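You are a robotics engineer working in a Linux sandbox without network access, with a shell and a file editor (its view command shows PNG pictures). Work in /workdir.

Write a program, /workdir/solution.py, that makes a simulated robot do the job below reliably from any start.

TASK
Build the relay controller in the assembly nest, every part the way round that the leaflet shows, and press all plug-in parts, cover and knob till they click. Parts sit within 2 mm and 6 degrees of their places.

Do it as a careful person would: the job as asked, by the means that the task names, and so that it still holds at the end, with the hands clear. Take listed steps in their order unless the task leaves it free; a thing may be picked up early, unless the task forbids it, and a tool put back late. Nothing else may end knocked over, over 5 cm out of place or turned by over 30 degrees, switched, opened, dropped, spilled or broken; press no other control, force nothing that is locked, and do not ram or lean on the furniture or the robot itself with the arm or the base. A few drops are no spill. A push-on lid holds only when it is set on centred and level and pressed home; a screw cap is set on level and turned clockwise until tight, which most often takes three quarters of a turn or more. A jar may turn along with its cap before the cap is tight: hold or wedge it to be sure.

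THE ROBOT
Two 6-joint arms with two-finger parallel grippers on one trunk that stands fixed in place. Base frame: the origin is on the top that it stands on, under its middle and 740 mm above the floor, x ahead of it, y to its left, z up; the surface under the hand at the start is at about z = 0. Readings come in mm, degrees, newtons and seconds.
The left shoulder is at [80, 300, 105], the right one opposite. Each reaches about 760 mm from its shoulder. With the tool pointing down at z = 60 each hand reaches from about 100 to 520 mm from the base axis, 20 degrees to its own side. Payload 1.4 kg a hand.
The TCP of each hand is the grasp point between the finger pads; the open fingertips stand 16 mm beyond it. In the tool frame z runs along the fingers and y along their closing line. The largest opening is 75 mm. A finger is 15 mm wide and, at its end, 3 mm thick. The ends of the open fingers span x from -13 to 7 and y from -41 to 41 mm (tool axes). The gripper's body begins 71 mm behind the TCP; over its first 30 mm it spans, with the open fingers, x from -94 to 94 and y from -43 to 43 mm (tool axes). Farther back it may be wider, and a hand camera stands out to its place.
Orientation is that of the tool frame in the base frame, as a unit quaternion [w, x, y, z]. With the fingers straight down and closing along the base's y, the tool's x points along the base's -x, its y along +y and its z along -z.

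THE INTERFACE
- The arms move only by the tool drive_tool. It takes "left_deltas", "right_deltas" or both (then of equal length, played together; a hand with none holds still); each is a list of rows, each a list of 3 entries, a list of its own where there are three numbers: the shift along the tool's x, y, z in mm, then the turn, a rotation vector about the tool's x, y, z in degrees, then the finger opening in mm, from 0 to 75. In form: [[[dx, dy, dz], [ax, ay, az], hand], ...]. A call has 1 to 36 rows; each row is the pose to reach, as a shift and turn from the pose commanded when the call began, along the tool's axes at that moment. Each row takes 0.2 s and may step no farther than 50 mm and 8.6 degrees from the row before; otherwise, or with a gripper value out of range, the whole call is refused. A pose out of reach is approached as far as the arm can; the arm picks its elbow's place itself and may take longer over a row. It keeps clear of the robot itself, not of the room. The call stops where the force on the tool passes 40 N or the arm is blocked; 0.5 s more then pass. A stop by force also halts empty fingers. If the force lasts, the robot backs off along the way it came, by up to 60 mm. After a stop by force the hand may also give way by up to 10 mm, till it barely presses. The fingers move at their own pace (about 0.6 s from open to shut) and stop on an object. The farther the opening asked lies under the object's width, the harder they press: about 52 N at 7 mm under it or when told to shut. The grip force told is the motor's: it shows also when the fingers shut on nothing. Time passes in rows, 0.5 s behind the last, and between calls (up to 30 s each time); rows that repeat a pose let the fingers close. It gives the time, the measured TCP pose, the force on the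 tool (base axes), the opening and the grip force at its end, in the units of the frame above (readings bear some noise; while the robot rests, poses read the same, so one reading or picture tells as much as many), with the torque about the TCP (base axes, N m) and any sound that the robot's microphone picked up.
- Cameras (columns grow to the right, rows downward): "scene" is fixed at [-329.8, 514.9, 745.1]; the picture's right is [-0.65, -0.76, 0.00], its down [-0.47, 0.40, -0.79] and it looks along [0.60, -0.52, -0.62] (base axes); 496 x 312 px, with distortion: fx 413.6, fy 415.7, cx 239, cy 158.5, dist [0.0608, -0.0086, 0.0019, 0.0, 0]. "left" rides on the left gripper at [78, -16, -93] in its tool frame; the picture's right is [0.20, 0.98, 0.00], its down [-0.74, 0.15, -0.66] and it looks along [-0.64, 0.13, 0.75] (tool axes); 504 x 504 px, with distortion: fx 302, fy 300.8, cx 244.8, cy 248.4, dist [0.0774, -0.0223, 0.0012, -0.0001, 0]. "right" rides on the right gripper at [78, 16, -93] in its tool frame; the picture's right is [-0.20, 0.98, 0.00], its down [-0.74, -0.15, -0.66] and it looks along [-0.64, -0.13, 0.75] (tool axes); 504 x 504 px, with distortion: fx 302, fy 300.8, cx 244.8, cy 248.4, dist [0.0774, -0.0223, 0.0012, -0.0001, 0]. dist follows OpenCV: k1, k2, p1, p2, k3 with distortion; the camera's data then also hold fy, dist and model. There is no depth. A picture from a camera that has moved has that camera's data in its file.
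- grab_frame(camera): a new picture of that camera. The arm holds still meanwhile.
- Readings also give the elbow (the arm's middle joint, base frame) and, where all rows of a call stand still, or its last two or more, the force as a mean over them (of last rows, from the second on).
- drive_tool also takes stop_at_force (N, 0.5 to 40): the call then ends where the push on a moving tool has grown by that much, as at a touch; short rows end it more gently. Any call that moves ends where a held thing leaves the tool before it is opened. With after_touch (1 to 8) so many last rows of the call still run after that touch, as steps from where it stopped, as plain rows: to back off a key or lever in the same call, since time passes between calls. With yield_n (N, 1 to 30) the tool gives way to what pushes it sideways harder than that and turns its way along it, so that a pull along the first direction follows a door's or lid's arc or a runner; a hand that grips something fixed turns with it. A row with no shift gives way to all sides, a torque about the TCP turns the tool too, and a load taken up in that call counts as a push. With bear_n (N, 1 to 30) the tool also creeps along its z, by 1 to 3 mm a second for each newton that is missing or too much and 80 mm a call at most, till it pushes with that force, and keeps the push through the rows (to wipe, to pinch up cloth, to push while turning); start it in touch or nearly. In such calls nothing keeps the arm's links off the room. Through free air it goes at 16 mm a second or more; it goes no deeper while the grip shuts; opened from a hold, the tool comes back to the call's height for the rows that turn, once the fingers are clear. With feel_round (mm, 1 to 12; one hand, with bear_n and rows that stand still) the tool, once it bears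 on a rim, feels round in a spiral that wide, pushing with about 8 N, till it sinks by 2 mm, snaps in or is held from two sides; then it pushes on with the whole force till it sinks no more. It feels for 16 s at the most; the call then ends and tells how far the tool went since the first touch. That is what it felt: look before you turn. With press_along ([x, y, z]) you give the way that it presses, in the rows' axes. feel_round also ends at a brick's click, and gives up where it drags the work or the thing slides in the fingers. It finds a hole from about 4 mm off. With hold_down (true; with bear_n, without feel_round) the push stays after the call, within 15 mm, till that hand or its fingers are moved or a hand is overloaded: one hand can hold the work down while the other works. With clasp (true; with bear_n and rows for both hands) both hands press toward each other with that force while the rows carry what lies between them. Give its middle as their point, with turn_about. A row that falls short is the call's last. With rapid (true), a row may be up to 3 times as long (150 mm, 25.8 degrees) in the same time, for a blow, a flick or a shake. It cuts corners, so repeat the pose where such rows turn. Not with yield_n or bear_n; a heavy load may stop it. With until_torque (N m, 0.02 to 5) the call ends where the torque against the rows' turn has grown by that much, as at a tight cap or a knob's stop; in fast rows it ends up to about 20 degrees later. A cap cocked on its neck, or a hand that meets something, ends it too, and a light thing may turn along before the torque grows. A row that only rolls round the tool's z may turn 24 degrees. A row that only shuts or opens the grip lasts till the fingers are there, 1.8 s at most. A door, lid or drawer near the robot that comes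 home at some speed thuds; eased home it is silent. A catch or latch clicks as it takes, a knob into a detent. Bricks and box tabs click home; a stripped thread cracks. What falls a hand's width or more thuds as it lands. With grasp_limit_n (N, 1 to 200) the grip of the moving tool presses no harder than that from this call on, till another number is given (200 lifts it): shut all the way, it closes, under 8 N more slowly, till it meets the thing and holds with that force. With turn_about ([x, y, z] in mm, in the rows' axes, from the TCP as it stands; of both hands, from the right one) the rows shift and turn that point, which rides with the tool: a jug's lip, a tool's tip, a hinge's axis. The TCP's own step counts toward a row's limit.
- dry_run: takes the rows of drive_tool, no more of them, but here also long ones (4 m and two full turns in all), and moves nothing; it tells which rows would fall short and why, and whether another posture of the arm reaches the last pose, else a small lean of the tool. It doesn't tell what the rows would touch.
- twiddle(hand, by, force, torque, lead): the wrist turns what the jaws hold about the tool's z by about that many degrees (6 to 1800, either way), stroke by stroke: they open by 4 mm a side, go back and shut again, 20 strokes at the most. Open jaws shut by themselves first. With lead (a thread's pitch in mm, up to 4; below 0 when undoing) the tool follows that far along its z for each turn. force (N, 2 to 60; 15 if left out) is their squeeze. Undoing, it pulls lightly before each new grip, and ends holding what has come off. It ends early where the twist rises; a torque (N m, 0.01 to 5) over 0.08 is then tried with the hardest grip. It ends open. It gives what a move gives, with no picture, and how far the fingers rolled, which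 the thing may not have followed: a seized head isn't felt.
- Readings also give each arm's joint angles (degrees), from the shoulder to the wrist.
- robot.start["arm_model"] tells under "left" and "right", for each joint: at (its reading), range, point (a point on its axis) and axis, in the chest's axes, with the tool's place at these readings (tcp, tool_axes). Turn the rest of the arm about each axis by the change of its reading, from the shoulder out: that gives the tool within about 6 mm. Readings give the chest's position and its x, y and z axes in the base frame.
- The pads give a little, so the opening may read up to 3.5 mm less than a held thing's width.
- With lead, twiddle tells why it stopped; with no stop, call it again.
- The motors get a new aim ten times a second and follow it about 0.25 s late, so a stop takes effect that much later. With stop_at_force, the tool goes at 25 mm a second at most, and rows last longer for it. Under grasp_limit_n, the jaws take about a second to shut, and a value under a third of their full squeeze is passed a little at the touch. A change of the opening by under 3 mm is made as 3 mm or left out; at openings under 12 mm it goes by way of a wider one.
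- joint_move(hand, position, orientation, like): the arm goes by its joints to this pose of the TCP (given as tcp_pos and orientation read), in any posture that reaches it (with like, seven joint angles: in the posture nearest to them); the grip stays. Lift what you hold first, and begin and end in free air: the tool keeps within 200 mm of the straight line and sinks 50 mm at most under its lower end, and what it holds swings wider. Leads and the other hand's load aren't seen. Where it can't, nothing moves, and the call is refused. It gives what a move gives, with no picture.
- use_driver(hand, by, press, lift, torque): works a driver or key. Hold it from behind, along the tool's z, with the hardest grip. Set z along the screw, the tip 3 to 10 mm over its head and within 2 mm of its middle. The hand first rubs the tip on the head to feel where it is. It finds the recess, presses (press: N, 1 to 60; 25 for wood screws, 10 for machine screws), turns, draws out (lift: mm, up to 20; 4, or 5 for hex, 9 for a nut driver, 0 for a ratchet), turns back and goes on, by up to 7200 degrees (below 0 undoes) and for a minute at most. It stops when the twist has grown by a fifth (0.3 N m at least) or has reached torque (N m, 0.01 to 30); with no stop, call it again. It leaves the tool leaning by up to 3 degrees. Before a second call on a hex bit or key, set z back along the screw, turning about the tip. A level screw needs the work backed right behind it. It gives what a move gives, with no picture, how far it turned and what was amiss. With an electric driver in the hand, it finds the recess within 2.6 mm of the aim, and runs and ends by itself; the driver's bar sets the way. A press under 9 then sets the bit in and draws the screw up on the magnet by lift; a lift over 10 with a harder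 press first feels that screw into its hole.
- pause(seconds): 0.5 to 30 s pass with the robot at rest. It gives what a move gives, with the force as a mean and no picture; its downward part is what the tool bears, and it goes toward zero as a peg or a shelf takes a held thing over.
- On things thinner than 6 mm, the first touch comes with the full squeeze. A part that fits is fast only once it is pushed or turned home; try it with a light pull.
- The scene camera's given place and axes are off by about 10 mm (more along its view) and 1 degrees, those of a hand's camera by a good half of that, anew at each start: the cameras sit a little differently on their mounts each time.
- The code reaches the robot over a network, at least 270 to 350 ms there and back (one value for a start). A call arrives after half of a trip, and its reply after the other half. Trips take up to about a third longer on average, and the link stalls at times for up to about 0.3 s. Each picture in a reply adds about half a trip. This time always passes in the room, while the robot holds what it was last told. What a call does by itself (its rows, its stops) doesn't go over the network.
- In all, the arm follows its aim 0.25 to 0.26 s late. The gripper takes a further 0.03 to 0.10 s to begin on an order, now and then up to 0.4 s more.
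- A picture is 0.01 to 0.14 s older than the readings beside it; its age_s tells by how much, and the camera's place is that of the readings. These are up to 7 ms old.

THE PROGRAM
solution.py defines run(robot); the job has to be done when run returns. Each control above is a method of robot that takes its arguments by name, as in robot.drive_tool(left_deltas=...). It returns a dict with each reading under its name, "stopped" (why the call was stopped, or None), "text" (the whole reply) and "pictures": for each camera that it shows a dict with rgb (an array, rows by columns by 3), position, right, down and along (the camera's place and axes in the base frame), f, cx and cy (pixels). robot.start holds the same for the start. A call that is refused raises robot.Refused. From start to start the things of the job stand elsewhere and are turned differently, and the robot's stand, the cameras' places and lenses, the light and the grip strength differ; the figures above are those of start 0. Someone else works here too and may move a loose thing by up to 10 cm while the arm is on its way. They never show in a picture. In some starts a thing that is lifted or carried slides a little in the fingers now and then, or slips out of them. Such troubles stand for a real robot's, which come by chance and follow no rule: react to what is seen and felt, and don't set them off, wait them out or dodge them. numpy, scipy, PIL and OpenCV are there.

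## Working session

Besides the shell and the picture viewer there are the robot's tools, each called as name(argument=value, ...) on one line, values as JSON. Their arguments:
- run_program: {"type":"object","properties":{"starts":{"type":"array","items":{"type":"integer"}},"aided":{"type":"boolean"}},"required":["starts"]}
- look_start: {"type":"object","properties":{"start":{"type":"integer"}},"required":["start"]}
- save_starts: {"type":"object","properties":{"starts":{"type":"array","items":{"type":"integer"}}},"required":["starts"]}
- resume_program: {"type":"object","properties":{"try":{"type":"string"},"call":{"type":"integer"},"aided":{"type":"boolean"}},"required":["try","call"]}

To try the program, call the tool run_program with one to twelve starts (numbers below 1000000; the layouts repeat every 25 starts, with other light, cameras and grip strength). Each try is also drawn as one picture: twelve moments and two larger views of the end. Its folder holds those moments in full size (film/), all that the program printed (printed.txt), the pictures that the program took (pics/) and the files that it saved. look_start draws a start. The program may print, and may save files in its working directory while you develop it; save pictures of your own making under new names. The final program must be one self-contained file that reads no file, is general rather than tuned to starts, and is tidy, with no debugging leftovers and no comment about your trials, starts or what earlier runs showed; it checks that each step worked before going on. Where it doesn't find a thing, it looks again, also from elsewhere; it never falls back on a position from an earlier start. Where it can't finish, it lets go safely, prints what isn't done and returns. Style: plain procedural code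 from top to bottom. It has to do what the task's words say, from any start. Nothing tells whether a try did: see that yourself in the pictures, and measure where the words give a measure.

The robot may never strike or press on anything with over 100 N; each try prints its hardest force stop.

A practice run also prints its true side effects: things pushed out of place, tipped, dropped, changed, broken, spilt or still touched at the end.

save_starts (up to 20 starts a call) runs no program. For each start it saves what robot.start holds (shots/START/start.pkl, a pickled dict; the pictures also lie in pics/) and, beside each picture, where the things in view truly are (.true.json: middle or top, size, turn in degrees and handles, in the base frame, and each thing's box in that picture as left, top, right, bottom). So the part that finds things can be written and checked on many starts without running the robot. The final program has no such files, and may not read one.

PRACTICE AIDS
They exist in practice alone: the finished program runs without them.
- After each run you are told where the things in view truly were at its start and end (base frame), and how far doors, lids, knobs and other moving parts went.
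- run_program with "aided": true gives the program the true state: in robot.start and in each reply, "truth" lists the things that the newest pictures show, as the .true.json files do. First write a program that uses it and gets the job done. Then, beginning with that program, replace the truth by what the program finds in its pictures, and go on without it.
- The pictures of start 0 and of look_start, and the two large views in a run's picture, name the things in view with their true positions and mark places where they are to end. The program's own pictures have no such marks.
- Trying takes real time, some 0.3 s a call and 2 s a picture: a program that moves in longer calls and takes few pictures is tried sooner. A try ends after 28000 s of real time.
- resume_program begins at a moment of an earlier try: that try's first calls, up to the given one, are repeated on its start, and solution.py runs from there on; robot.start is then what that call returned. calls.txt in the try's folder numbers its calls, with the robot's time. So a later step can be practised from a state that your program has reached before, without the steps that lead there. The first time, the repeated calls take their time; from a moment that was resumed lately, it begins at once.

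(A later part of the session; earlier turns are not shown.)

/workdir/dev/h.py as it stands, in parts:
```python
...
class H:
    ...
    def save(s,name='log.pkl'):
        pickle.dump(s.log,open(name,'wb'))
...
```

View /workdir/v/a.png

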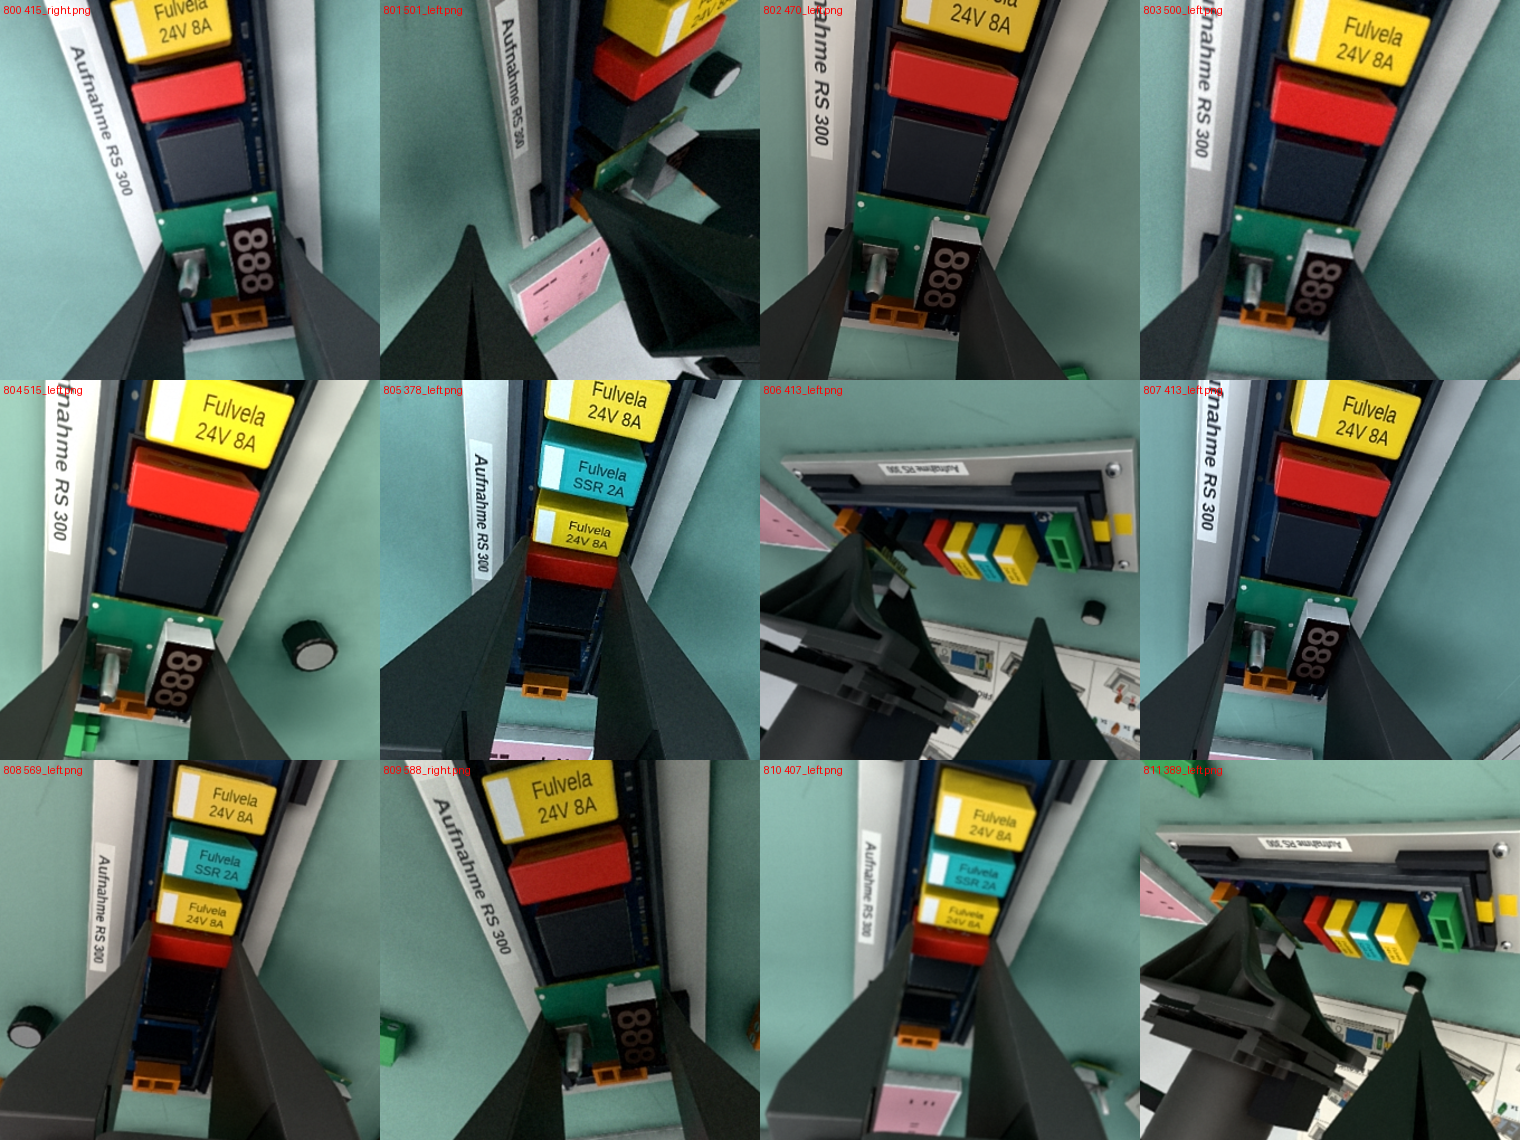

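run_program(starts=[812,813,814,815,816,817,818,819,820,821,822,823])

```text
start 812: the program ran to its end; ended at 1111 s after 549 calls; force stops 0; side effects: none; picture: runs/034_start812/film.png
truly, at the start (base frame, mm): dark grey housing base middle [216.0, 305.0, 7.0], turned 96.0 degrees; blue main board middle [268.0, 552.0, 13.0], turned -66.0 degrees; yellow plug-in relay middle [142.0, -99.0, 7.0], turned 46.0 degrees; teal plug-in relay middle [334.0, 135.0, 24.0], turned 88.0 degrees; yellow plug-in relay middle [308.0, -227.0, 7.0], turned 137.0 degrees; red fuse carrier middle [450.0, -94.0, 5.0], turned 28.0 degrees; green terminal plug middle [115.0, 185.0, 7.0], turned 69.0 degrees; orange terminal plug middle [430.0, 257.0, 7.0], turned -170.0 degrees; small display board middle [81.0, 111.0, 18.0], turned 4.0 degrees; pale grey housing cover middle [540.0, 592.0, 20.0], turned 165.0 degrees; black knob middle [435.0, 125.0, 8.0], turned 143.0 degrees; controller leaflet middle [585.0, 232.0, 133.0], turned -89.0 degrees; finished goods bin middle [635.0, -270.0, 30.0], turned -90.0 degrees; foam kit tray middle [300.0, -40.0, 7.0], turned -90.0 degrees
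truly, at the end (base frame, mm): dark grey housing base middle [305.0, 235.0, 15.0], turned -90.0 degrees; green terminal plug middle [305.0, 318.0, 38.0], turned -90.0 degrees; orange terminal plug middle [305.0, 142.0, 38.0], turned -90.0 degrees; pale grey housing cover middle [305.0, 230.0, 37.0], turned -90.0 degrees; black knob middle [293.0, 182.0, 64.0], turned -18.0 degrees; foam kit tray middle [300.0, -40.0, 7.0], turned -90.0 degrees; controller leaflet middle [585.0, 232.0, 133.0], turned -89.0 degrees
The relay controller is built.

start 813: the program ran to its end; ended at 987 s after 533 calls; force stops 0; side effects: none; picture: runs/034_start813/film.png
truly, at the start (base frame, mm): dark grey housing base middle [90.0, 127.0, 7.0], turned 163.0 degrees; blue main board middle [361.0, 247.0, 13.0], turned -93.0 degrees; yellow plug-in relay middle [417.0, -346.0, 7.0], turned -132.0 degrees; teal plug-in relay middle [197.0, -304.0, 7.0], turned 28.0 degrees; yellow plug-in relay middle [453.0, -82.0, 7.0], turned 139.0 degrees; red fuse carrier middle [348.0, -67.0, 13.0], turned -20.0 degrees; green terminal plug middle [212.0, 3.0, 7.0], turned 0.0 degrees; orange terminal plug middle [440.0, -231.0, 7.0], turned -25.0 degrees; small display board middle [487.0, -453.0, 18.0], turned -86.0 degrees; pale grey housing cover middle [441.0, 197.0, 20.0], turned -86.0 degrees; black knob middle [535.0, -336.0, 8.0], turned 87.0 degrees; foam kit tray middle [300.0, -340.0, 7.0], turned -90.0 degrees; controller leaflet middle [606.0, -90.0, 133.0], turned -88.0 degrees; finished goods bin middle [635.0, -570.0, 30.0], turned -90.0 degrees
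truly, at the end (base frame, mm): dark grey housing base middle [305.0, -65.0, 15.0], turned -90.0 degrees; blue main board middle [304.0, -70.0, 27.0], turned -90.0 degrees; green terminal plug middle [304.0, 18.0, 38.0], turned -90.0 degrees; orange terminal plug middle [305.0, -158.0, 38.0], turned -90.0 degrees; pale grey housing cover middle [305.0, -70.0, 37.0], turned -90.0 degrees; black knob middle [292.0, -118.0, 64.0], turned 123.0 degrees; foam kit tray middle [300.0, -340.0, 7.0], turned -90.0 degrees
The relay controller is built.

start 814: the program ran to its end; ended at 1188 s after 588 calls; force stops 0; side effects: none; picture: runs/034_start814/film.png
truly, at the start (base frame, mm): dark grey housing base middle [313.0, 410.0, 7.0], turned 72.0 degrees; blue main board middle [614.0, 331.0, 13.0], turned -131.0 degrees; yellow plug-in relay middle [399.0, 108.0, 13.0], turned -45.0 degrees; teal plug-in relay middle [140.0, 169.0, 7.0], turned -174.0 degrees; yellow plug-in relay middle [288.0, 210.0, 7.0], turned 178.0 degrees; red fuse carrier middle [223.0, 244.0, 5.0], turned 34.0 degrees; green terminal plug middle [353.0, 284.0, 7.0], turned -155.0 degrees; orange terminal plug middle [355.0, -5.0, 7.0], turned -138.0 degrees; small display board middle [549.0, 100.0, 18.0], turned -33.0 degrees; pale grey housing cover middle [709.0, 204.0, 20.0], turned -151.0 degrees; black knob middle [239.0, -97.0, 8.0], turned 91.0 degrees; finished goods bin middle [258.0, -428.0, 30.0], turned -135.0 degrees; controller leaflet middle [534.0, -125.0, 133.0], turned -134.0 degrees; foam kit tray middle [184.0, -28.0, 7.0], turned -135.0 degrees
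truly, at the end (base frame, mm): dark grey housing base middle [381.0, 163.0, 15.0], turned -135.0 degrees; blue main board middle [378.0, 159.0, 27.0], turned -135.0 degrees; green terminal plug middle [440.0, 222.0, 38.0], turned -135.0 degrees; orange terminal plug middle [316.0, 97.0, 38.0], turned -134.0 degrees; pale grey housing cover middle [378.0, 159.0, 37.0], turned -135.0 degrees; black knob middle [336.0, 134.0, 64.0], turned -41.0 degrees; finished goods bin middle [258.0, -428.0, 30.0], turned -135.0 degrees; foam kit tray middle [184.0, -28.0, 7.0], turned -135.0 degrees; controller leaflet middle [534.0, -125.0, 133.0], turned -134.0 degrees
Attempt 1 at the yellow relay failed: the yellow relay isn't where it was
The relay controller is built.

start 815: the program ran to its end; ended at 977 s after 522 calls; force stops 0; side effects: none; picture: runs/034_start815/film.png
truly, at the start (base frame, mm): dark grey housing base middle [268.0, 382.0, 7.0], turned -134.0 degrees; blue main board middle [128.0, 129.0, 13.0], turned 57.0 degrees; yellow plug-in relay middle [544.0, -253.0, 7.0], turned -7.0 degrees; teal plug-in relay middle [425.0, 23.0, 7.0], turned 14.0 degrees; yellow plug-in relay middle [446.0, -192.0, 7.0], turned -16.0 degrees; red fuse carrier middle [416.0, -60.0, 5.0], turned -43.0 degrees; green terminal plug middle [145.0, -239.0, 7.0], turned -100.0 degrees; orange terminal plug middle [159.0, -22.0, 7.0], turned 28.0 degrees; small display board middle [278.0, -406.0, 18.0], turned -27.0 degrees; pale grey housing cover middle [456.0, 355.0, 20.0], turned -105.0 degrees; black knob middle [414.0, -289.0, 8.0], turned 127.0 degrees; foam kit tray middle [300.0, -240.0, 7.0], turned -90.0 degrees; finished goods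 bin middle [635.0, -470.0, 30.0], turned -90.0 degrees; controller leaflet middle [591.0, 18.0, 133.0], turned -92.0 degrees
truly, at the end (base frame, mm): dark grey housing base middle [305.0, 34.0, 15.0], turned -90.0 degrees; blue main board middle [305.0, 29.0, 27.0], turned -90.0 degrees; green terminal plug middle [305.0, 117.0, 38.0], turned -90.0 degrees; orange terminal plug middle [305.0, -59.0, 38.0], turned -90.0 degrees; pale grey housing cover middle [305.0, 30.0, 37.0], turned -90.0 degrees; black knob middle [293.0, -19.0, 64.0], turned -147.0 degrees; foam kit tray middle [300.0, -240.0, 7.0], turned -90.0 degrees
The relay controller is built.

start 816: the program ran to its end; ended at 1048 s after 533 calls; force stops 0; side effects: none; picture: runs/034_start816/film.png
truly, at the start (base frame, mm): dark grey housing base middle [315.0, 413.0, 7.0], turned -2.0 degrees; blue main board middle [603.0, 363.0, 13.0], turned -137.0 degrees; yellow plug-in relay middle [313.0, -142.0, 7.0], turned -50.0 degrees; teal plug-in relay middle [6.0, 97.0, 7.0], turned -180.0 degrees; yellow plug-in relay middle [412.0, -3.0, 7.0], turned 89.0 degrees; red fuse carrier middle [283.0, 252.0, 5.0], turned -81.0 degrees; green terminal plug middle [291.0, -73.0, 7.0], turned 16.0 degrees; orange terminal plug middle [327.0, -11.0, 7.0], turned 173.0 degrees; small display board middle [481.0, 114.0, 18.0], turned 152.0 degrees; pale grey housing cover middle [665.0, 295.0, 20.0], turned -148.0 degrees; black knob middle [188.0, -171.0, 8.0], turned -100.0 degrees; finished goods bin middle [258.0, -428.0, 30.0], turned -135.0 degrees; foam kit tray middle [184.0, -28.0, 7.0], turned -135.0 degrees; controller leaflet middle [580.0, -54.0,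 133.0], turned -136.0 degrees
truly, at the end (base frame, mm): dark grey housing base middle [381.0, 163.0, 15.0], turned -135.0 degrees; blue main board middle [378.0, 160.0, 27.0], turned -135.0 degrees; green terminal plug middle [441.0, 222.0, 38.0], turned -135.0 degrees; orange terminal plug middle [316.0, 97.0, 38.0], turned -134.0 degrees; pale grey housing cover middle [378.0, 160.0, 37.0], turned -135.0 degrees; black knob middle [336.0, 134.0, 64.0], turned 28.0 degrees; finished goods bin middle [258.0, -428.0, 30.0], turned -135.0 degrees; foam kit tray middle [184.0, -28.0, 7.0], turned -135.0 degrees
The relay controller is built.

start 817: the program ran to its end; ended at 1254 s after 637 calls; force stops 0; side effects: none; picture: runs/034_start817/film.png
truly, at the start (base frame, mm): dark grey housing base middle [366.0, 347.0, 7.0], turned 167.0 degrees; blue main board middle [637.0, 308.0, 13.0], turned -146.0 degrees; yellow plug-in relay middle [338.0, 125.0, 15.0], turned 3.0 degrees; teal plug-in relay middle [477.0, 125.0, 7.0], turned 130.0 degrees; yellow plug-in relay middle [185.0, 122.0, 7.0], turned 72.0 degrees; red fuse carrier middle [295.0, -84.0, 5.0], turned -42.0 degrees; green terminal plug middle [430.0, 64.0, 7.0], turned -120.0 degrees; orange terminal plug middle [342.0, -51.0, 7.0], turned -128.0 degrees; pale grey housing cover middle [805.0, 235.0, 20.0], turned 69.0 degrees; black knob middle [252.0, 115.0, 8.0], turned 140.0 degrees; finished goods bin middle [258.0, -428.0, 30.0], turned -135.0 degrees; foam kit tray middle [184.0, -28.0, 7.0], turned -135.0 degrees; controller leaflet middle [558.0, -88.0, 133.0], turned -133.0 degrees
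truly, at the end (base frame, mm): dark grey housing base middle [382.0, 163.0, 15.0], turned -135.0 degrees; blue main board middle [378.0, 159.0, 27.0], turned -135.0 degrees; green terminal plug middle [440.0, 221.0, 38.0], turned -135.0 degrees; orange terminal plug middle [316.0, 97.0, 38.0], turned -135.0 degrees; pale grey housing cover middle [378.0, 159.0, 37.0], turned -135.0 degrees; black knob middle [335.0, 134.0, 64.0], turned -19.0 degrees; finished goods bin middle [258.0, -428.0, 30.0], turned -135.0 degrees; foam kit tray middle [184.0, -28.0, 7.0], turned -135.0 degrees
The relay controller is built.

start 818: the program ran to its end; ended at 1180 s after 606 calls; force stops 0; side effects: none; picture: runs/034_start818/film.png
truly, at the start (base frame, mm): dark grey housing base middle [475.0, 429.0, 7.0], turned -63.0 degrees; blue main board middle [618.0, 335.0, 13.0], turned 46.0 degrees; yellow plug-in relay middle [406.0, 61.0, 7.0], turned 38.0 degrees; teal plug-in relay middle [344.0, -226.0, 7.0], turned 24.0 degrees; yellow plug-in relay middle [250.0, 7.0, 7.0], turned 140.0 degrees; red fuse carrier middle [363.0, -66.0, 5.0], turned -141.0 degrees; green terminal plug middle [529.0, 171.0, 7.0], turned 33.0 degrees; orange terminal plug middle [23.0, 97.0, 7.0], turned -47.0 degrees; small display board middle [322.0, 269.0, 18.0], turned -30.0 degrees; pale grey housing cover middle [783.0, 263.0, 20.0], turned -149.0 degrees; black knob middle [230.0, -191.0, 8.0], turned 71.0 degrees; finished goods bin middle [258.0, -428.0, 30.0], turned -135.0 degrees; foam kit tray middle [167.0, -80.0, 7.0], turned -136.0 degrees; controller leaflet middle [607.0, -57.0, 133.0], turned -135.0 degrees
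truly, at the end (base frame, mm): dark grey housing base middle [382.0, 162.0, 15.0], turned -135.0 degrees; blue main board middle [379.0, 159.0, 27.0], turned -135.0 degrees; green terminal plug middle [441.0, 221.0, 38.0], turned -135.0 degrees; orange terminal plug middle [317.0, 96.0, 38.0], turned -135.0 degrees; pale grey housing cover middle [379.0, 159.0, 37.0], turned -135.0 degrees; black knob middle [336.0, 133.0, 64.0], turned 75.0 degrees; finished goods bin middle [258.0, -428.0, 30.0], turned -135.0 degrees; foam kit tray middle [167.0, -80.0, 7.0], turned -136.0 degrees
Attempt 1 at the orange plug failed: there is no clear way for the left arm
Attempt 2 at the orange plug failed: there is no clear way for the left arm
The relay controller is built.

start 819: the program ran to its end; ended at 1198 s after 593 calls; force stops 0; side effects: none; picture: runs/034_start819/film.png
truly, at the start (base frame, mm): dark grey housing base middle [169.0, 77.0, 7.0], turned 88.0 degrees; blue main board middle [327.0, 427.0, 13.0], turned -65.0 degrees; yellow plug-in relay middle [421.0, 234.0, 7.0], turned 60.0 degrees; teal plug-in relay middle [243.0, 91.0, 10.0], turned -180.0 degrees; yellow plug-in relay middle [392.0, 101.0, 7.0], turned -13.0 degrees; red fuse carrier middle [360.0, -299.0, 5.0], turned 38.0 degrees; green terminal plug middle [466.0, -157.0, 7.0], turned -56.0 degrees; orange terminal plug middle [255.0, -341.0, 7.0], turned 135.0 degrees; small display board middle [491.0, -232.0, 18.0], turned 40.0 degrees; pale grey housing cover middle [445.0, 451.0, 20.0], turned 97.0 degrees; black knob middle [205.0, -126.0, 8.0], turned -136.0 degrees; foam kit tray middle [300.0, -140.0, 7.0], turned -90.0 degrees; controller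 leaflet middle [588.0, 109.0, 133.0], turned -91.0 degrees; finished goods bin middle [635.0, -370.0, 30.0], turned -90.0 degrees
truly, at the end (base frame, mm): dark grey housing base middle [305.0, 135.0, 15.0], turned -90.0 degrees; blue main board middle [305.0, 130.0, 27.0], turned -90.0 degrees; green terminal plug middle [305.0, 218.0, 38.0], turned -90.0 degrees; orange terminal plug middle [305.0, 42.0, 38.0], turned -90.0 degrees; pale grey housing cover middle [305.0, 130.0, 37.0], turned -90.0 degrees; black knob middle [293.0, 82.0, 64.0], turned -82.0 degrees; foam kit tray middle [300.0, -140.0, 7.0], turned -90.0 degrees
Attempt 1 at the orange plug failed: the fingers missed the orange plug
The relay controller is built.

start 820: the program ran to its end; ended at 1114 s after 574 calls; force stops 0; side effects: none; picture: runs/034_start820/film.png
truly, at the start (base frame, mm): dark grey housing base middle [178.0, 241.0, 7.0], turned -79.0 degrees; blue main board middle [338.0, 288.0, 13.0], turned -90.0 degrees; yellow plug-in relay middle [572.0, -299.0, 7.0], turned -69.0 degrees; teal plug-in relay middle [456.0, 63.0, 7.0], turned 58.0 degrees; yellow plug-in relay middle [94.0, -82.0, 7.0], turned 5.0 degrees; red fuse carrier middle [92.0, -146.0, 5.0], turned 103.0 degrees; green terminal plug middle [437.0, -168.0, 7.0], turned 133.0 degrees; orange terminal plug middle [150.0, -243.0, 7.0], turned 85.0 degrees; small display board middle [152.0, 17.0, 18.0], turned 69.0 degrees; pale grey housing cover middle [455.0, 220.0, 20.0], turned 89.0 degrees; black knob middle [343.0, -111.0, 8.0], turned 95.0 degrees; foam kit tray middle [300.0, -240.0, 7.0], turned -90.0 degrees; finished goods bin middle [635.0, -470.0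, 30.0], turned -90.0 degrees; controller leaflet middle [608.0, 17.0, 133.0], turned -89.0 degrees
truly, at the end (base frame, mm): dark grey housing base middle [305.0, 35.0, 15.0], turned -90.0 degrees; blue main board middle [305.0, 30.0, 27.0], turned -90.0 degrees; green terminal plug middle [305.0, 118.0, 38.0], turned -90.0 degrees; orange terminal plug middle [305.0, -58.0, 38.0], turned -90.0 degrees; pale grey housing cover middle [305.0, 30.0, 37.0], turned -90.0 degrees; black knob middle [293.0, -18.0, 64.0], turned 145.0 degrees; foam kit tray middle [300.0, -240.0, 7.0], turned -90.0 degrees
The relay controller is built.

start 821: the program ran to its end; ended at 1317 s after 635 calls; force stops 0; side effects: none; picture: runs/034_start821/film.png
truly, at the start (base frame, mm): dark grey housing base middle [296.0, 404.0, 7.0], turned -47.0 degrees; blue main board middle [576.0, 290.0, 13.0], turned 48.0 degrees; yellow plug-in relay middle [410.0, 62.0, 7.0], turned -169.0 degrees; teal plug-in relay middle [238.0, 278.0, 7.0], turned 122.0 degrees; yellow plug-in relay middle [69.0, -158.0, 7.0], turned -130.0 degrees; red fuse carrier middle [98.0, -121.0, 5.0], turned -128.0 degrees; green terminal plug middle [343.0, -14.0, 7.0], turned 54.0 degrees; orange terminal plug middle [296.0, -118.0, 7.0], turned -145.0 degrees; small display board middle [203.0, 146.0, 18.0], turned 78.0 degrees; pale grey housing cover middle [797.0, 282.0, 20.0], turned 102.0 degrees; black knob middle [237.0, -108.0, 8.0], turned -161.0 degrees; finished goods bin middle [258.0, -428.0, 30.0], turned -135.0 degrees; foam kit tray middle [184.0, -28.0, 7.0], turned -135.0 degrees; controller leaflet middle [589.0, -50.0, 133.0], turned -132.0 degrees
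truly, at the end (base frame, mm): dark grey housing base middle [382.0, 162.0, 15.0], turned -135.0 degrees; green terminal plug middle [441.0, 222.0, 38.0], turned -135.0 degrees; orange terminal plug middle [317.0, 97.0, 38.0], turned -134.0 degrees; pale grey housing cover middle [379.0, 159.0, 37.0], turned -135.0 degrees; black knob middle [336.0, 134.0, 64.0], turned -162.0 degrees; finished goods bin middle [258.0, -428.0, 30.0], turned -135.0 degrees; foam kit tray middle [184.0, -28.0, 7.0], turned -135.0 degrees
Attempt 1 at the base failed: the base isn't where it was
Attempt 2 at the base failed: the left arm was stopped on its way: stopped in row 13 (left hand): the held thing left the tool; the commanded pose is now the measured one
Attempt 3 at the base failed: the base slipped out of the fingers
The relay controller is built.

start 822: the program ran to its end; ended at 1558 s after 706 calls; force stops 0; side effects: none; picture: runs/034_start822/film.png
truly, at the start (base frame, mm): dark grey housing base middle [149.0, 143.0, 7.0], turned 170.0 degrees; blue main board middle [350.0, 210.0, 13.0], turned -90.0 degrees; yellow plug-in relay middle [512.0, -471.0, 7.0], turned -48.0 degrees; teal plug-in relay middle [458.0, -30.0, 7.0], turned 63.0 degrees; yellow plug-in relay middle [418.0, -112.0, 7.0], turned 76.0 degrees; red fuse carrier middle [378.0, -51.0, 5.0], turned -38.0 degrees; green terminal plug middle [399.0, 6.0, 7.0], turned -2.0 degrees; orange terminal plug middle [388.0, -496.0, 7.0], turned 7.0 degrees; small display board middle [417.0, -394.0, 18.0], turned -166.0 degrees; pale grey housing cover middle [495.0, 267.0, 20.0], turned -131.0 degrees; black knob middle [216.0, -142.0, 8.0], turned 37.0 degrees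; foam kit tray middle [300.0, -340.0, 7.0], turned -90.0 degrees; controller leaflet middle [602.0, -113.0, 133.0], turned -88.0 degrees; finished goods bin middle [635.0, -570.0, 30.0], turned -90.0 degrees
truly, at the end (base frame, mm): dark grey housing base middle [305.0, -65.0, 15.0], turned -90.0 degrees; blue main board middle [305.0, -70.0, 27.0], turned -90.0 degrees; green terminal plug middle [306.0, 18.0, 38.0], turned -91.0 degrees; orange terminal plug middle [305.0, -158.0, 38.0], turned -90.0 degrees; pale grey housing cover middle [305.0, -70.0, 37.0], turned -90.0 degrees; black knob middle [293.0, -118.0, 64.0], turned 163.0 degrees; foam kit tray middle [300.0, -340.0, 7.0], turned -90.0 degrees
Attempt 1 at the display failed: the right arm was stopped on its way: stopped in row 18 (right hand): the held thing left the tool; the commanded pose is now the measured one
Attempt 2 at the display failed: the display slipped out of the fingers
Attempt 3 at the display failed: the display can't be found
Attempt 4 at the display failed: the fingers missed the display
Attempt 5 at the display failed: the display can't be found
The relay controller is built.

start 823: the program ran to its end; ended at 1106 s after 593 calls; force stops 0; side effects: none; picture: runs/034_start823/film.png
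truly, at the start (base frame, mm): dark grey housing base middle [177.0, 160.0, 7.0], turned 90.0 degrees; blue main board middle [355.0, 194.0, 13.0], turned 104.0 degrees; yellow plug-in relay middle [316.0, -488.0, 7.0], turned 5.0 degrees; teal plug-in relay middle [434.0, -232.0, 7.0], turned 88.0 degrees; yellow plug-in relay middle [404.0, -499.0, 7.0], turned 152.0 degrees; red fuse carrier middle [318.0, -32.0, 13.0], turned -26.0 degrees; green terminal plug middle [163.0, -87.0, 7.0], turned -32.0 degrees; orange terminal plug middle [256.0, -277.0, 7.0], turned 52.0 degrees; small display board middle [416.0, -366.0, 18.0], turned 118.0 degrees; pale grey housing cover middle [530.0, 239.0, 20.0], turned -72.0 degrees; black knob middle [405.0, -289.0, 8.0], turned -27.0 degrees; controller leaflet middle [601.0, -165.0, 133.0], turned -91.0 degrees; foam kit tray middle [188.0, -335.0, 7.0], turned -85.0 degrees; finished goods bin middle [635.0, -570.0, 30.0], turned -90.0 degrees
truly, at the end (base frame, mm): dark grey housing base middle [305.0, -65.0, 15.0], turned -90.0 degrees; blue main board middle [305.0, -70.0, 27.0], turned -90.0 degrees; green terminal plug middle [305.0, 18.0, 38.0], turned -91.0 degrees; orange terminal plug middle [305.0, -158.0, 38.0], turned -90.0 degrees; pale grey housing cover middle [305.0, -70.0, 37.0], turned -90.0 degrees; black knob middle [293.0, -118.0, 64.0], turned -144.0 degrees; foam kit tray middle [188.0, -335.0, 7.0], turned -85.0 degrees; controller leaflet middle [601.0, -165.0, 133.0], turned -91.0 degrees
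Attempt 1 at the board failed: the fingers missed the board
The relay controller is built.
```

```bash
cd /workdir && python dev/boardviews.py 034 $(seq 812 823) && cp v/a.png v/b.png && grep -n "^ATTEMPTS" solution.py
```

```text
2089:ATTEMPTS = 10
```

View /workdir/v/b.png

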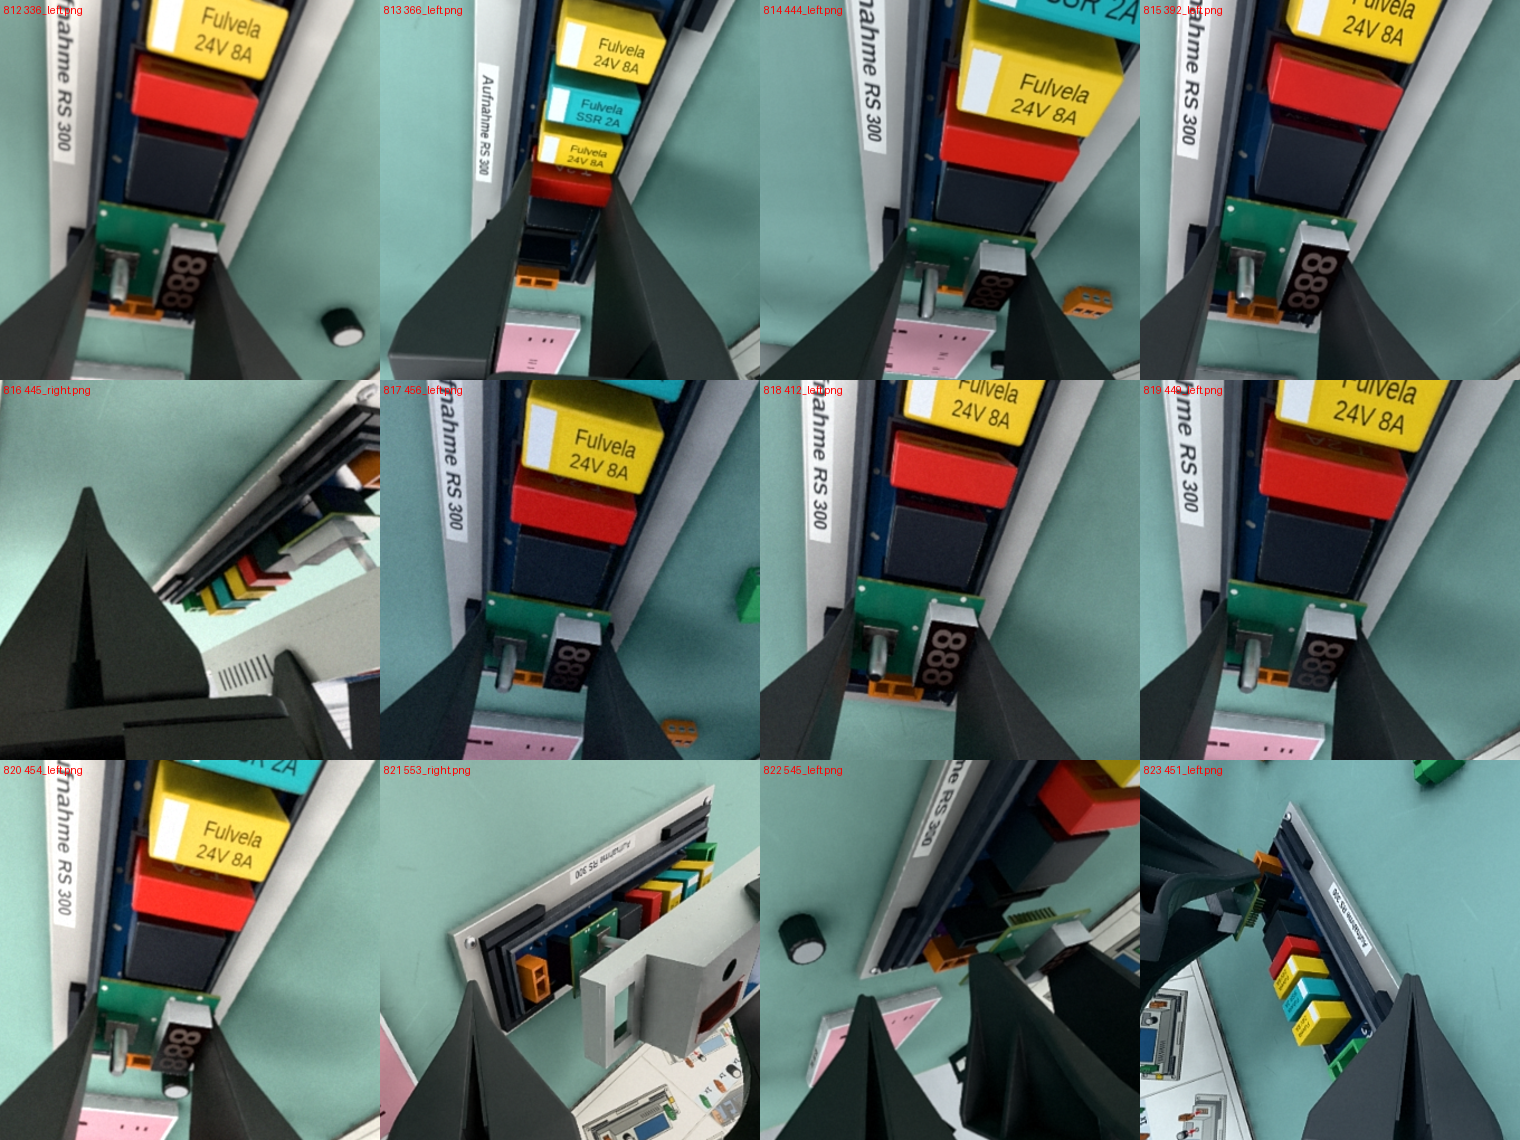

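View /workdir/runs/034_start822/film.png

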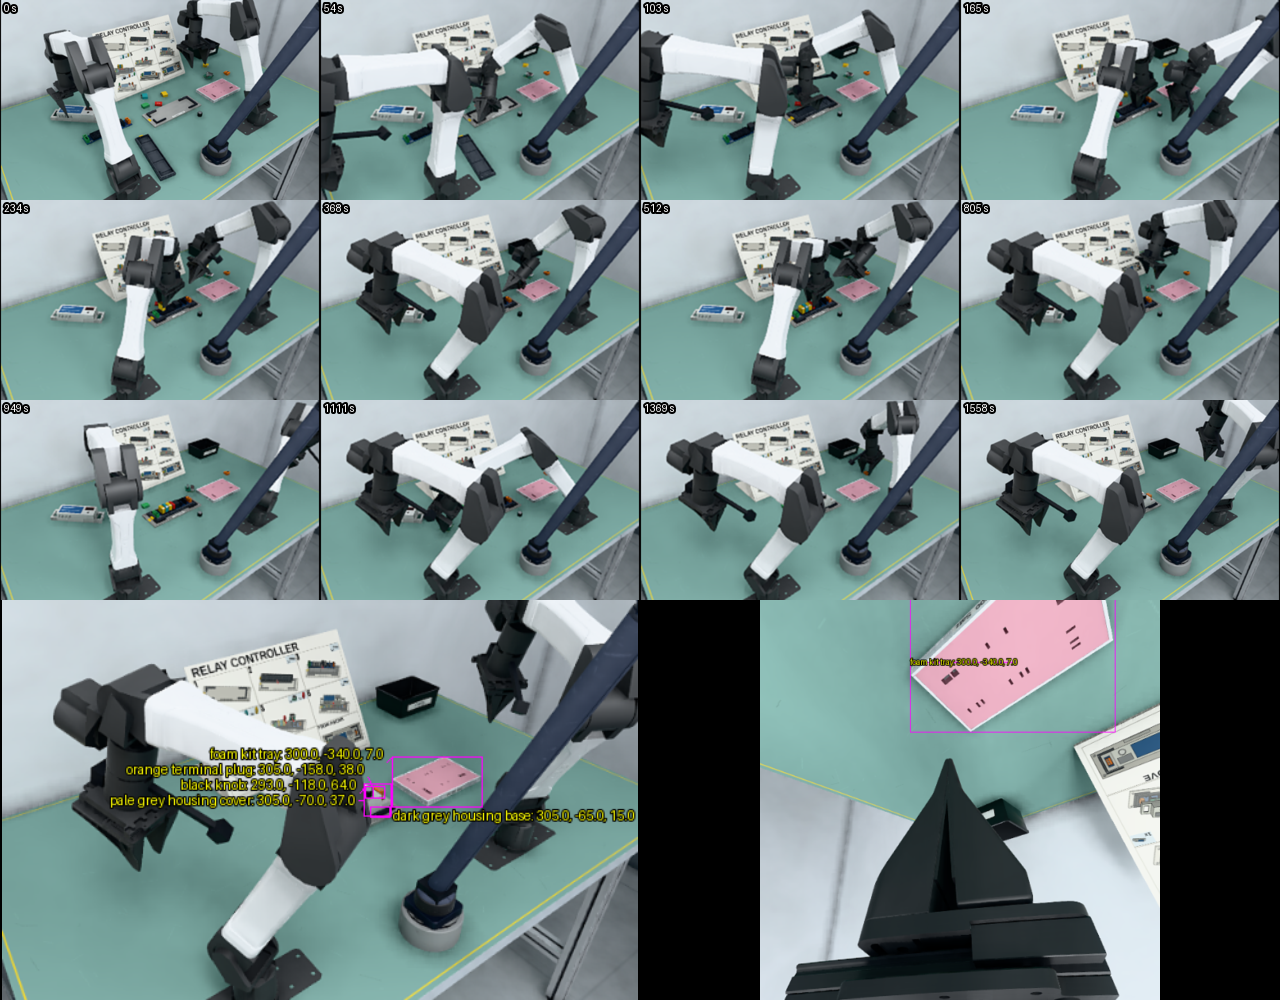

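```bash
cd /workdir && head -5 runs/034_start822/calls.txt; python - <<'EOF'
import glob, os, json
import numpy as np
from PIL import Image, ImageDraw
d='runs/034_start822'
calls=[l.split() for l in open(d+'/calls.txt') if l[0].isdigit()]
grabs=[float(c[1]) for c in calls if c[3]=='grab_frame']
fs=sorted(glob.glob(d+'/pics/*.png'),key=lambda f:int(os.path.basename(f).split('_')[0]))
print(len(grabs),len(fs),[os.path.basename(f) for f in fs[:6]])
fs=fs[len(fs)-len(grabs):]
sel=[(t,f) for t,f in zip(grabs,fs) if 690<t<1140]
print(len(sel))
sel=sel[::max(1,len(sel)//42+ (len(sel)%42>0))] if len(sel)>48 else sel
tiles=[]
for t,f in sel:
    im=Image.open(f).convert('RGB').resize((220,220)); ImageDraw.Draw(im).text((3,3),f'{t:.0f} {os.path.basename(f)}',fill=(255,0,0)); tiles.append(np.array(im))
while len(tiles)%8: tiles.append(np.zeros_like(tiles[0]))
Image.fromarray(np.vstack([np.hstack(tiles[i:i+8]) for i in range(0,len(tiles),8)])).save('v/a.png')
EOF
```

```text
1 1.0 s joint_move
2 2.2 s joint_move
3 4.3 s drive_tool
4 4.7 s grab_frame
5 5.2 s grab_frame
253 256 ['000_scene.png', '000_left.png', '000_right.png', '004_left.png', '005_right.png', '008_left.png']
64
```

View /workdir/v/a.png

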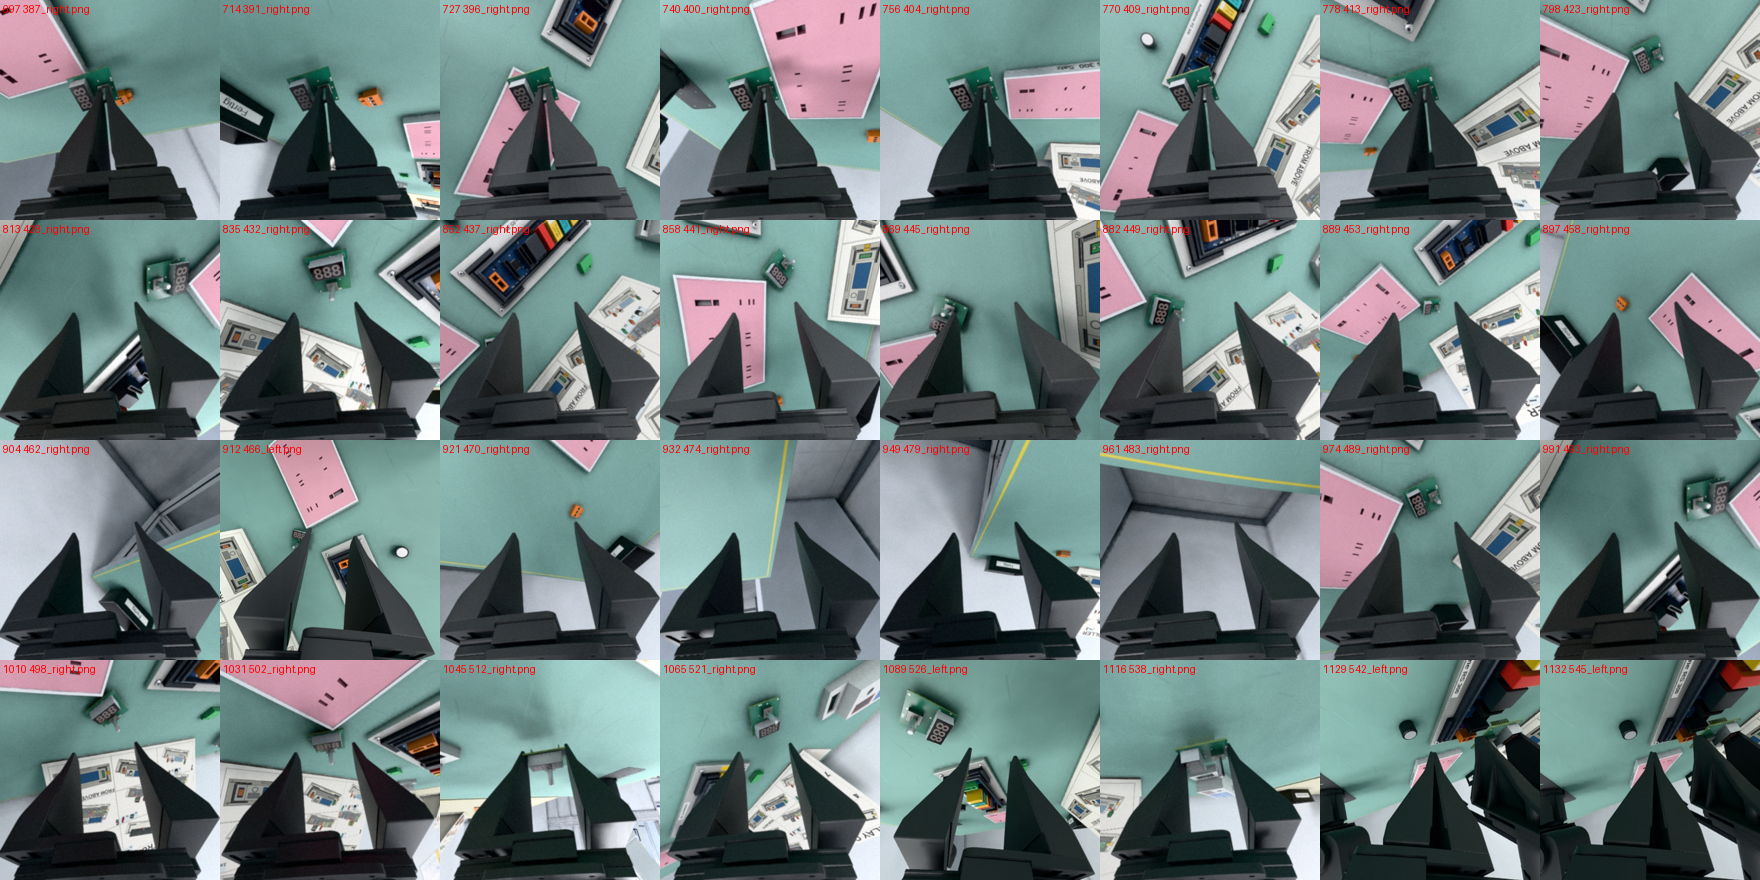

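```bash
cd /workdir && python - <<'EOF'
import glob, os, json
import numpy as np
from PIL import Image, ImageDraw
d='runs/034_start822'
calls=[l.split() for l in open(d+'/calls.txt') if l[0].isdigit()]
grabs=[float(c[1]) for c in calls if c[3]=='grab_frame']
fs=sorted(glob.glob(d+'/pics/*.png'),key=lambda f:int(os.path.basename(f).split('_')[0]))
fs=fs[len(fs)-len(grabs):]
sel=[(t,f) for t,f in zip(grabs,fs) if 625<t<700 or 775<t<800]
print(len(sel))
tiles=[]
for t,f in sel:
    im=Image.open(f).convert('RGB').resize((300,300)); ImageDraw.Draw(im).text((3,3),f'{t:.0f} {os.path.basename(f)}',fill=(255,0,0)); tiles.append(np.array(im))
while len(tiles)%5: tiles.append(np.zeros_like(tiles[0]))
Image.fromarray(np.vstack([np.hstack(tiles[i:i+5]) for i in range(0,len(tiles),5)])).save('v/a.png')
for c in calls:
    if 640<float(c[1])<702 or 770<float(c[1])<800: print(' '.join(c), end=' | ')
EOF
grep -n "slipped\|left the tool\|def lose\|def lost\|def let_go\|def set_jaws\|def held_by\|def put_aside\|def check" src/*.py
```

```text
13
325 642.8 s drive_tool | 326 643.1 s grab_frame | 327 652.0 s drive_tool | 328 652.4 s grab_frame | 329 659.8 s drive_tool | 330 660.1 s grab_frame | 331 665.5 s drive_tool | 332 665.9 s grab_frame | 333 669.0 s drive_tool | 334 669.4 s grab_frame | 335 674.5 s drive_tool | 336 674.9 s grab_frame | 337 682.0 s drive_tool | 338 682.4 s grab_frame | 339 688.6 s drive_tool | 340 689.0 s grab_frame | 341 696.3 s drive_tool | 342 696.6 s grab_frame | 363 772.0 s drive_tool | 364 772.4 s grab_frame | 365 777.7 s drive_tool | 366 778.0 s grab_frame | 367 784.9 s drive_tool | 368 785.2 s grab_frame | 369 786.8 s drive_tool | 370 788.2 s drive_tool | 371 790.1 s drive_tool | 372 791.1 s drive_tool | 373 792.4 s drive_tool | 374 793.9 s drive_tool | 375 797.4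 s drive_tool | 376 797.8 s grab_frame | src/60_motion.py:157:def set_jaws(hand, opening, **options):
src/85_handling.py:52:def check_held(hand, pictures=()):
src/85_handling.py:65:def held_by(hand):
src/85_handling.py:66:    """The thing that a hand holds. If it has slipped out, it is thought to lie below the hand."""
src/85_handling.py:72:        raise Trouble(f"the {thing['name']} slipped out of the fingers")
src/85_handling.py:146:def let_go(hand, T):
src/90_job.py:119:def put_aside(thing):
```

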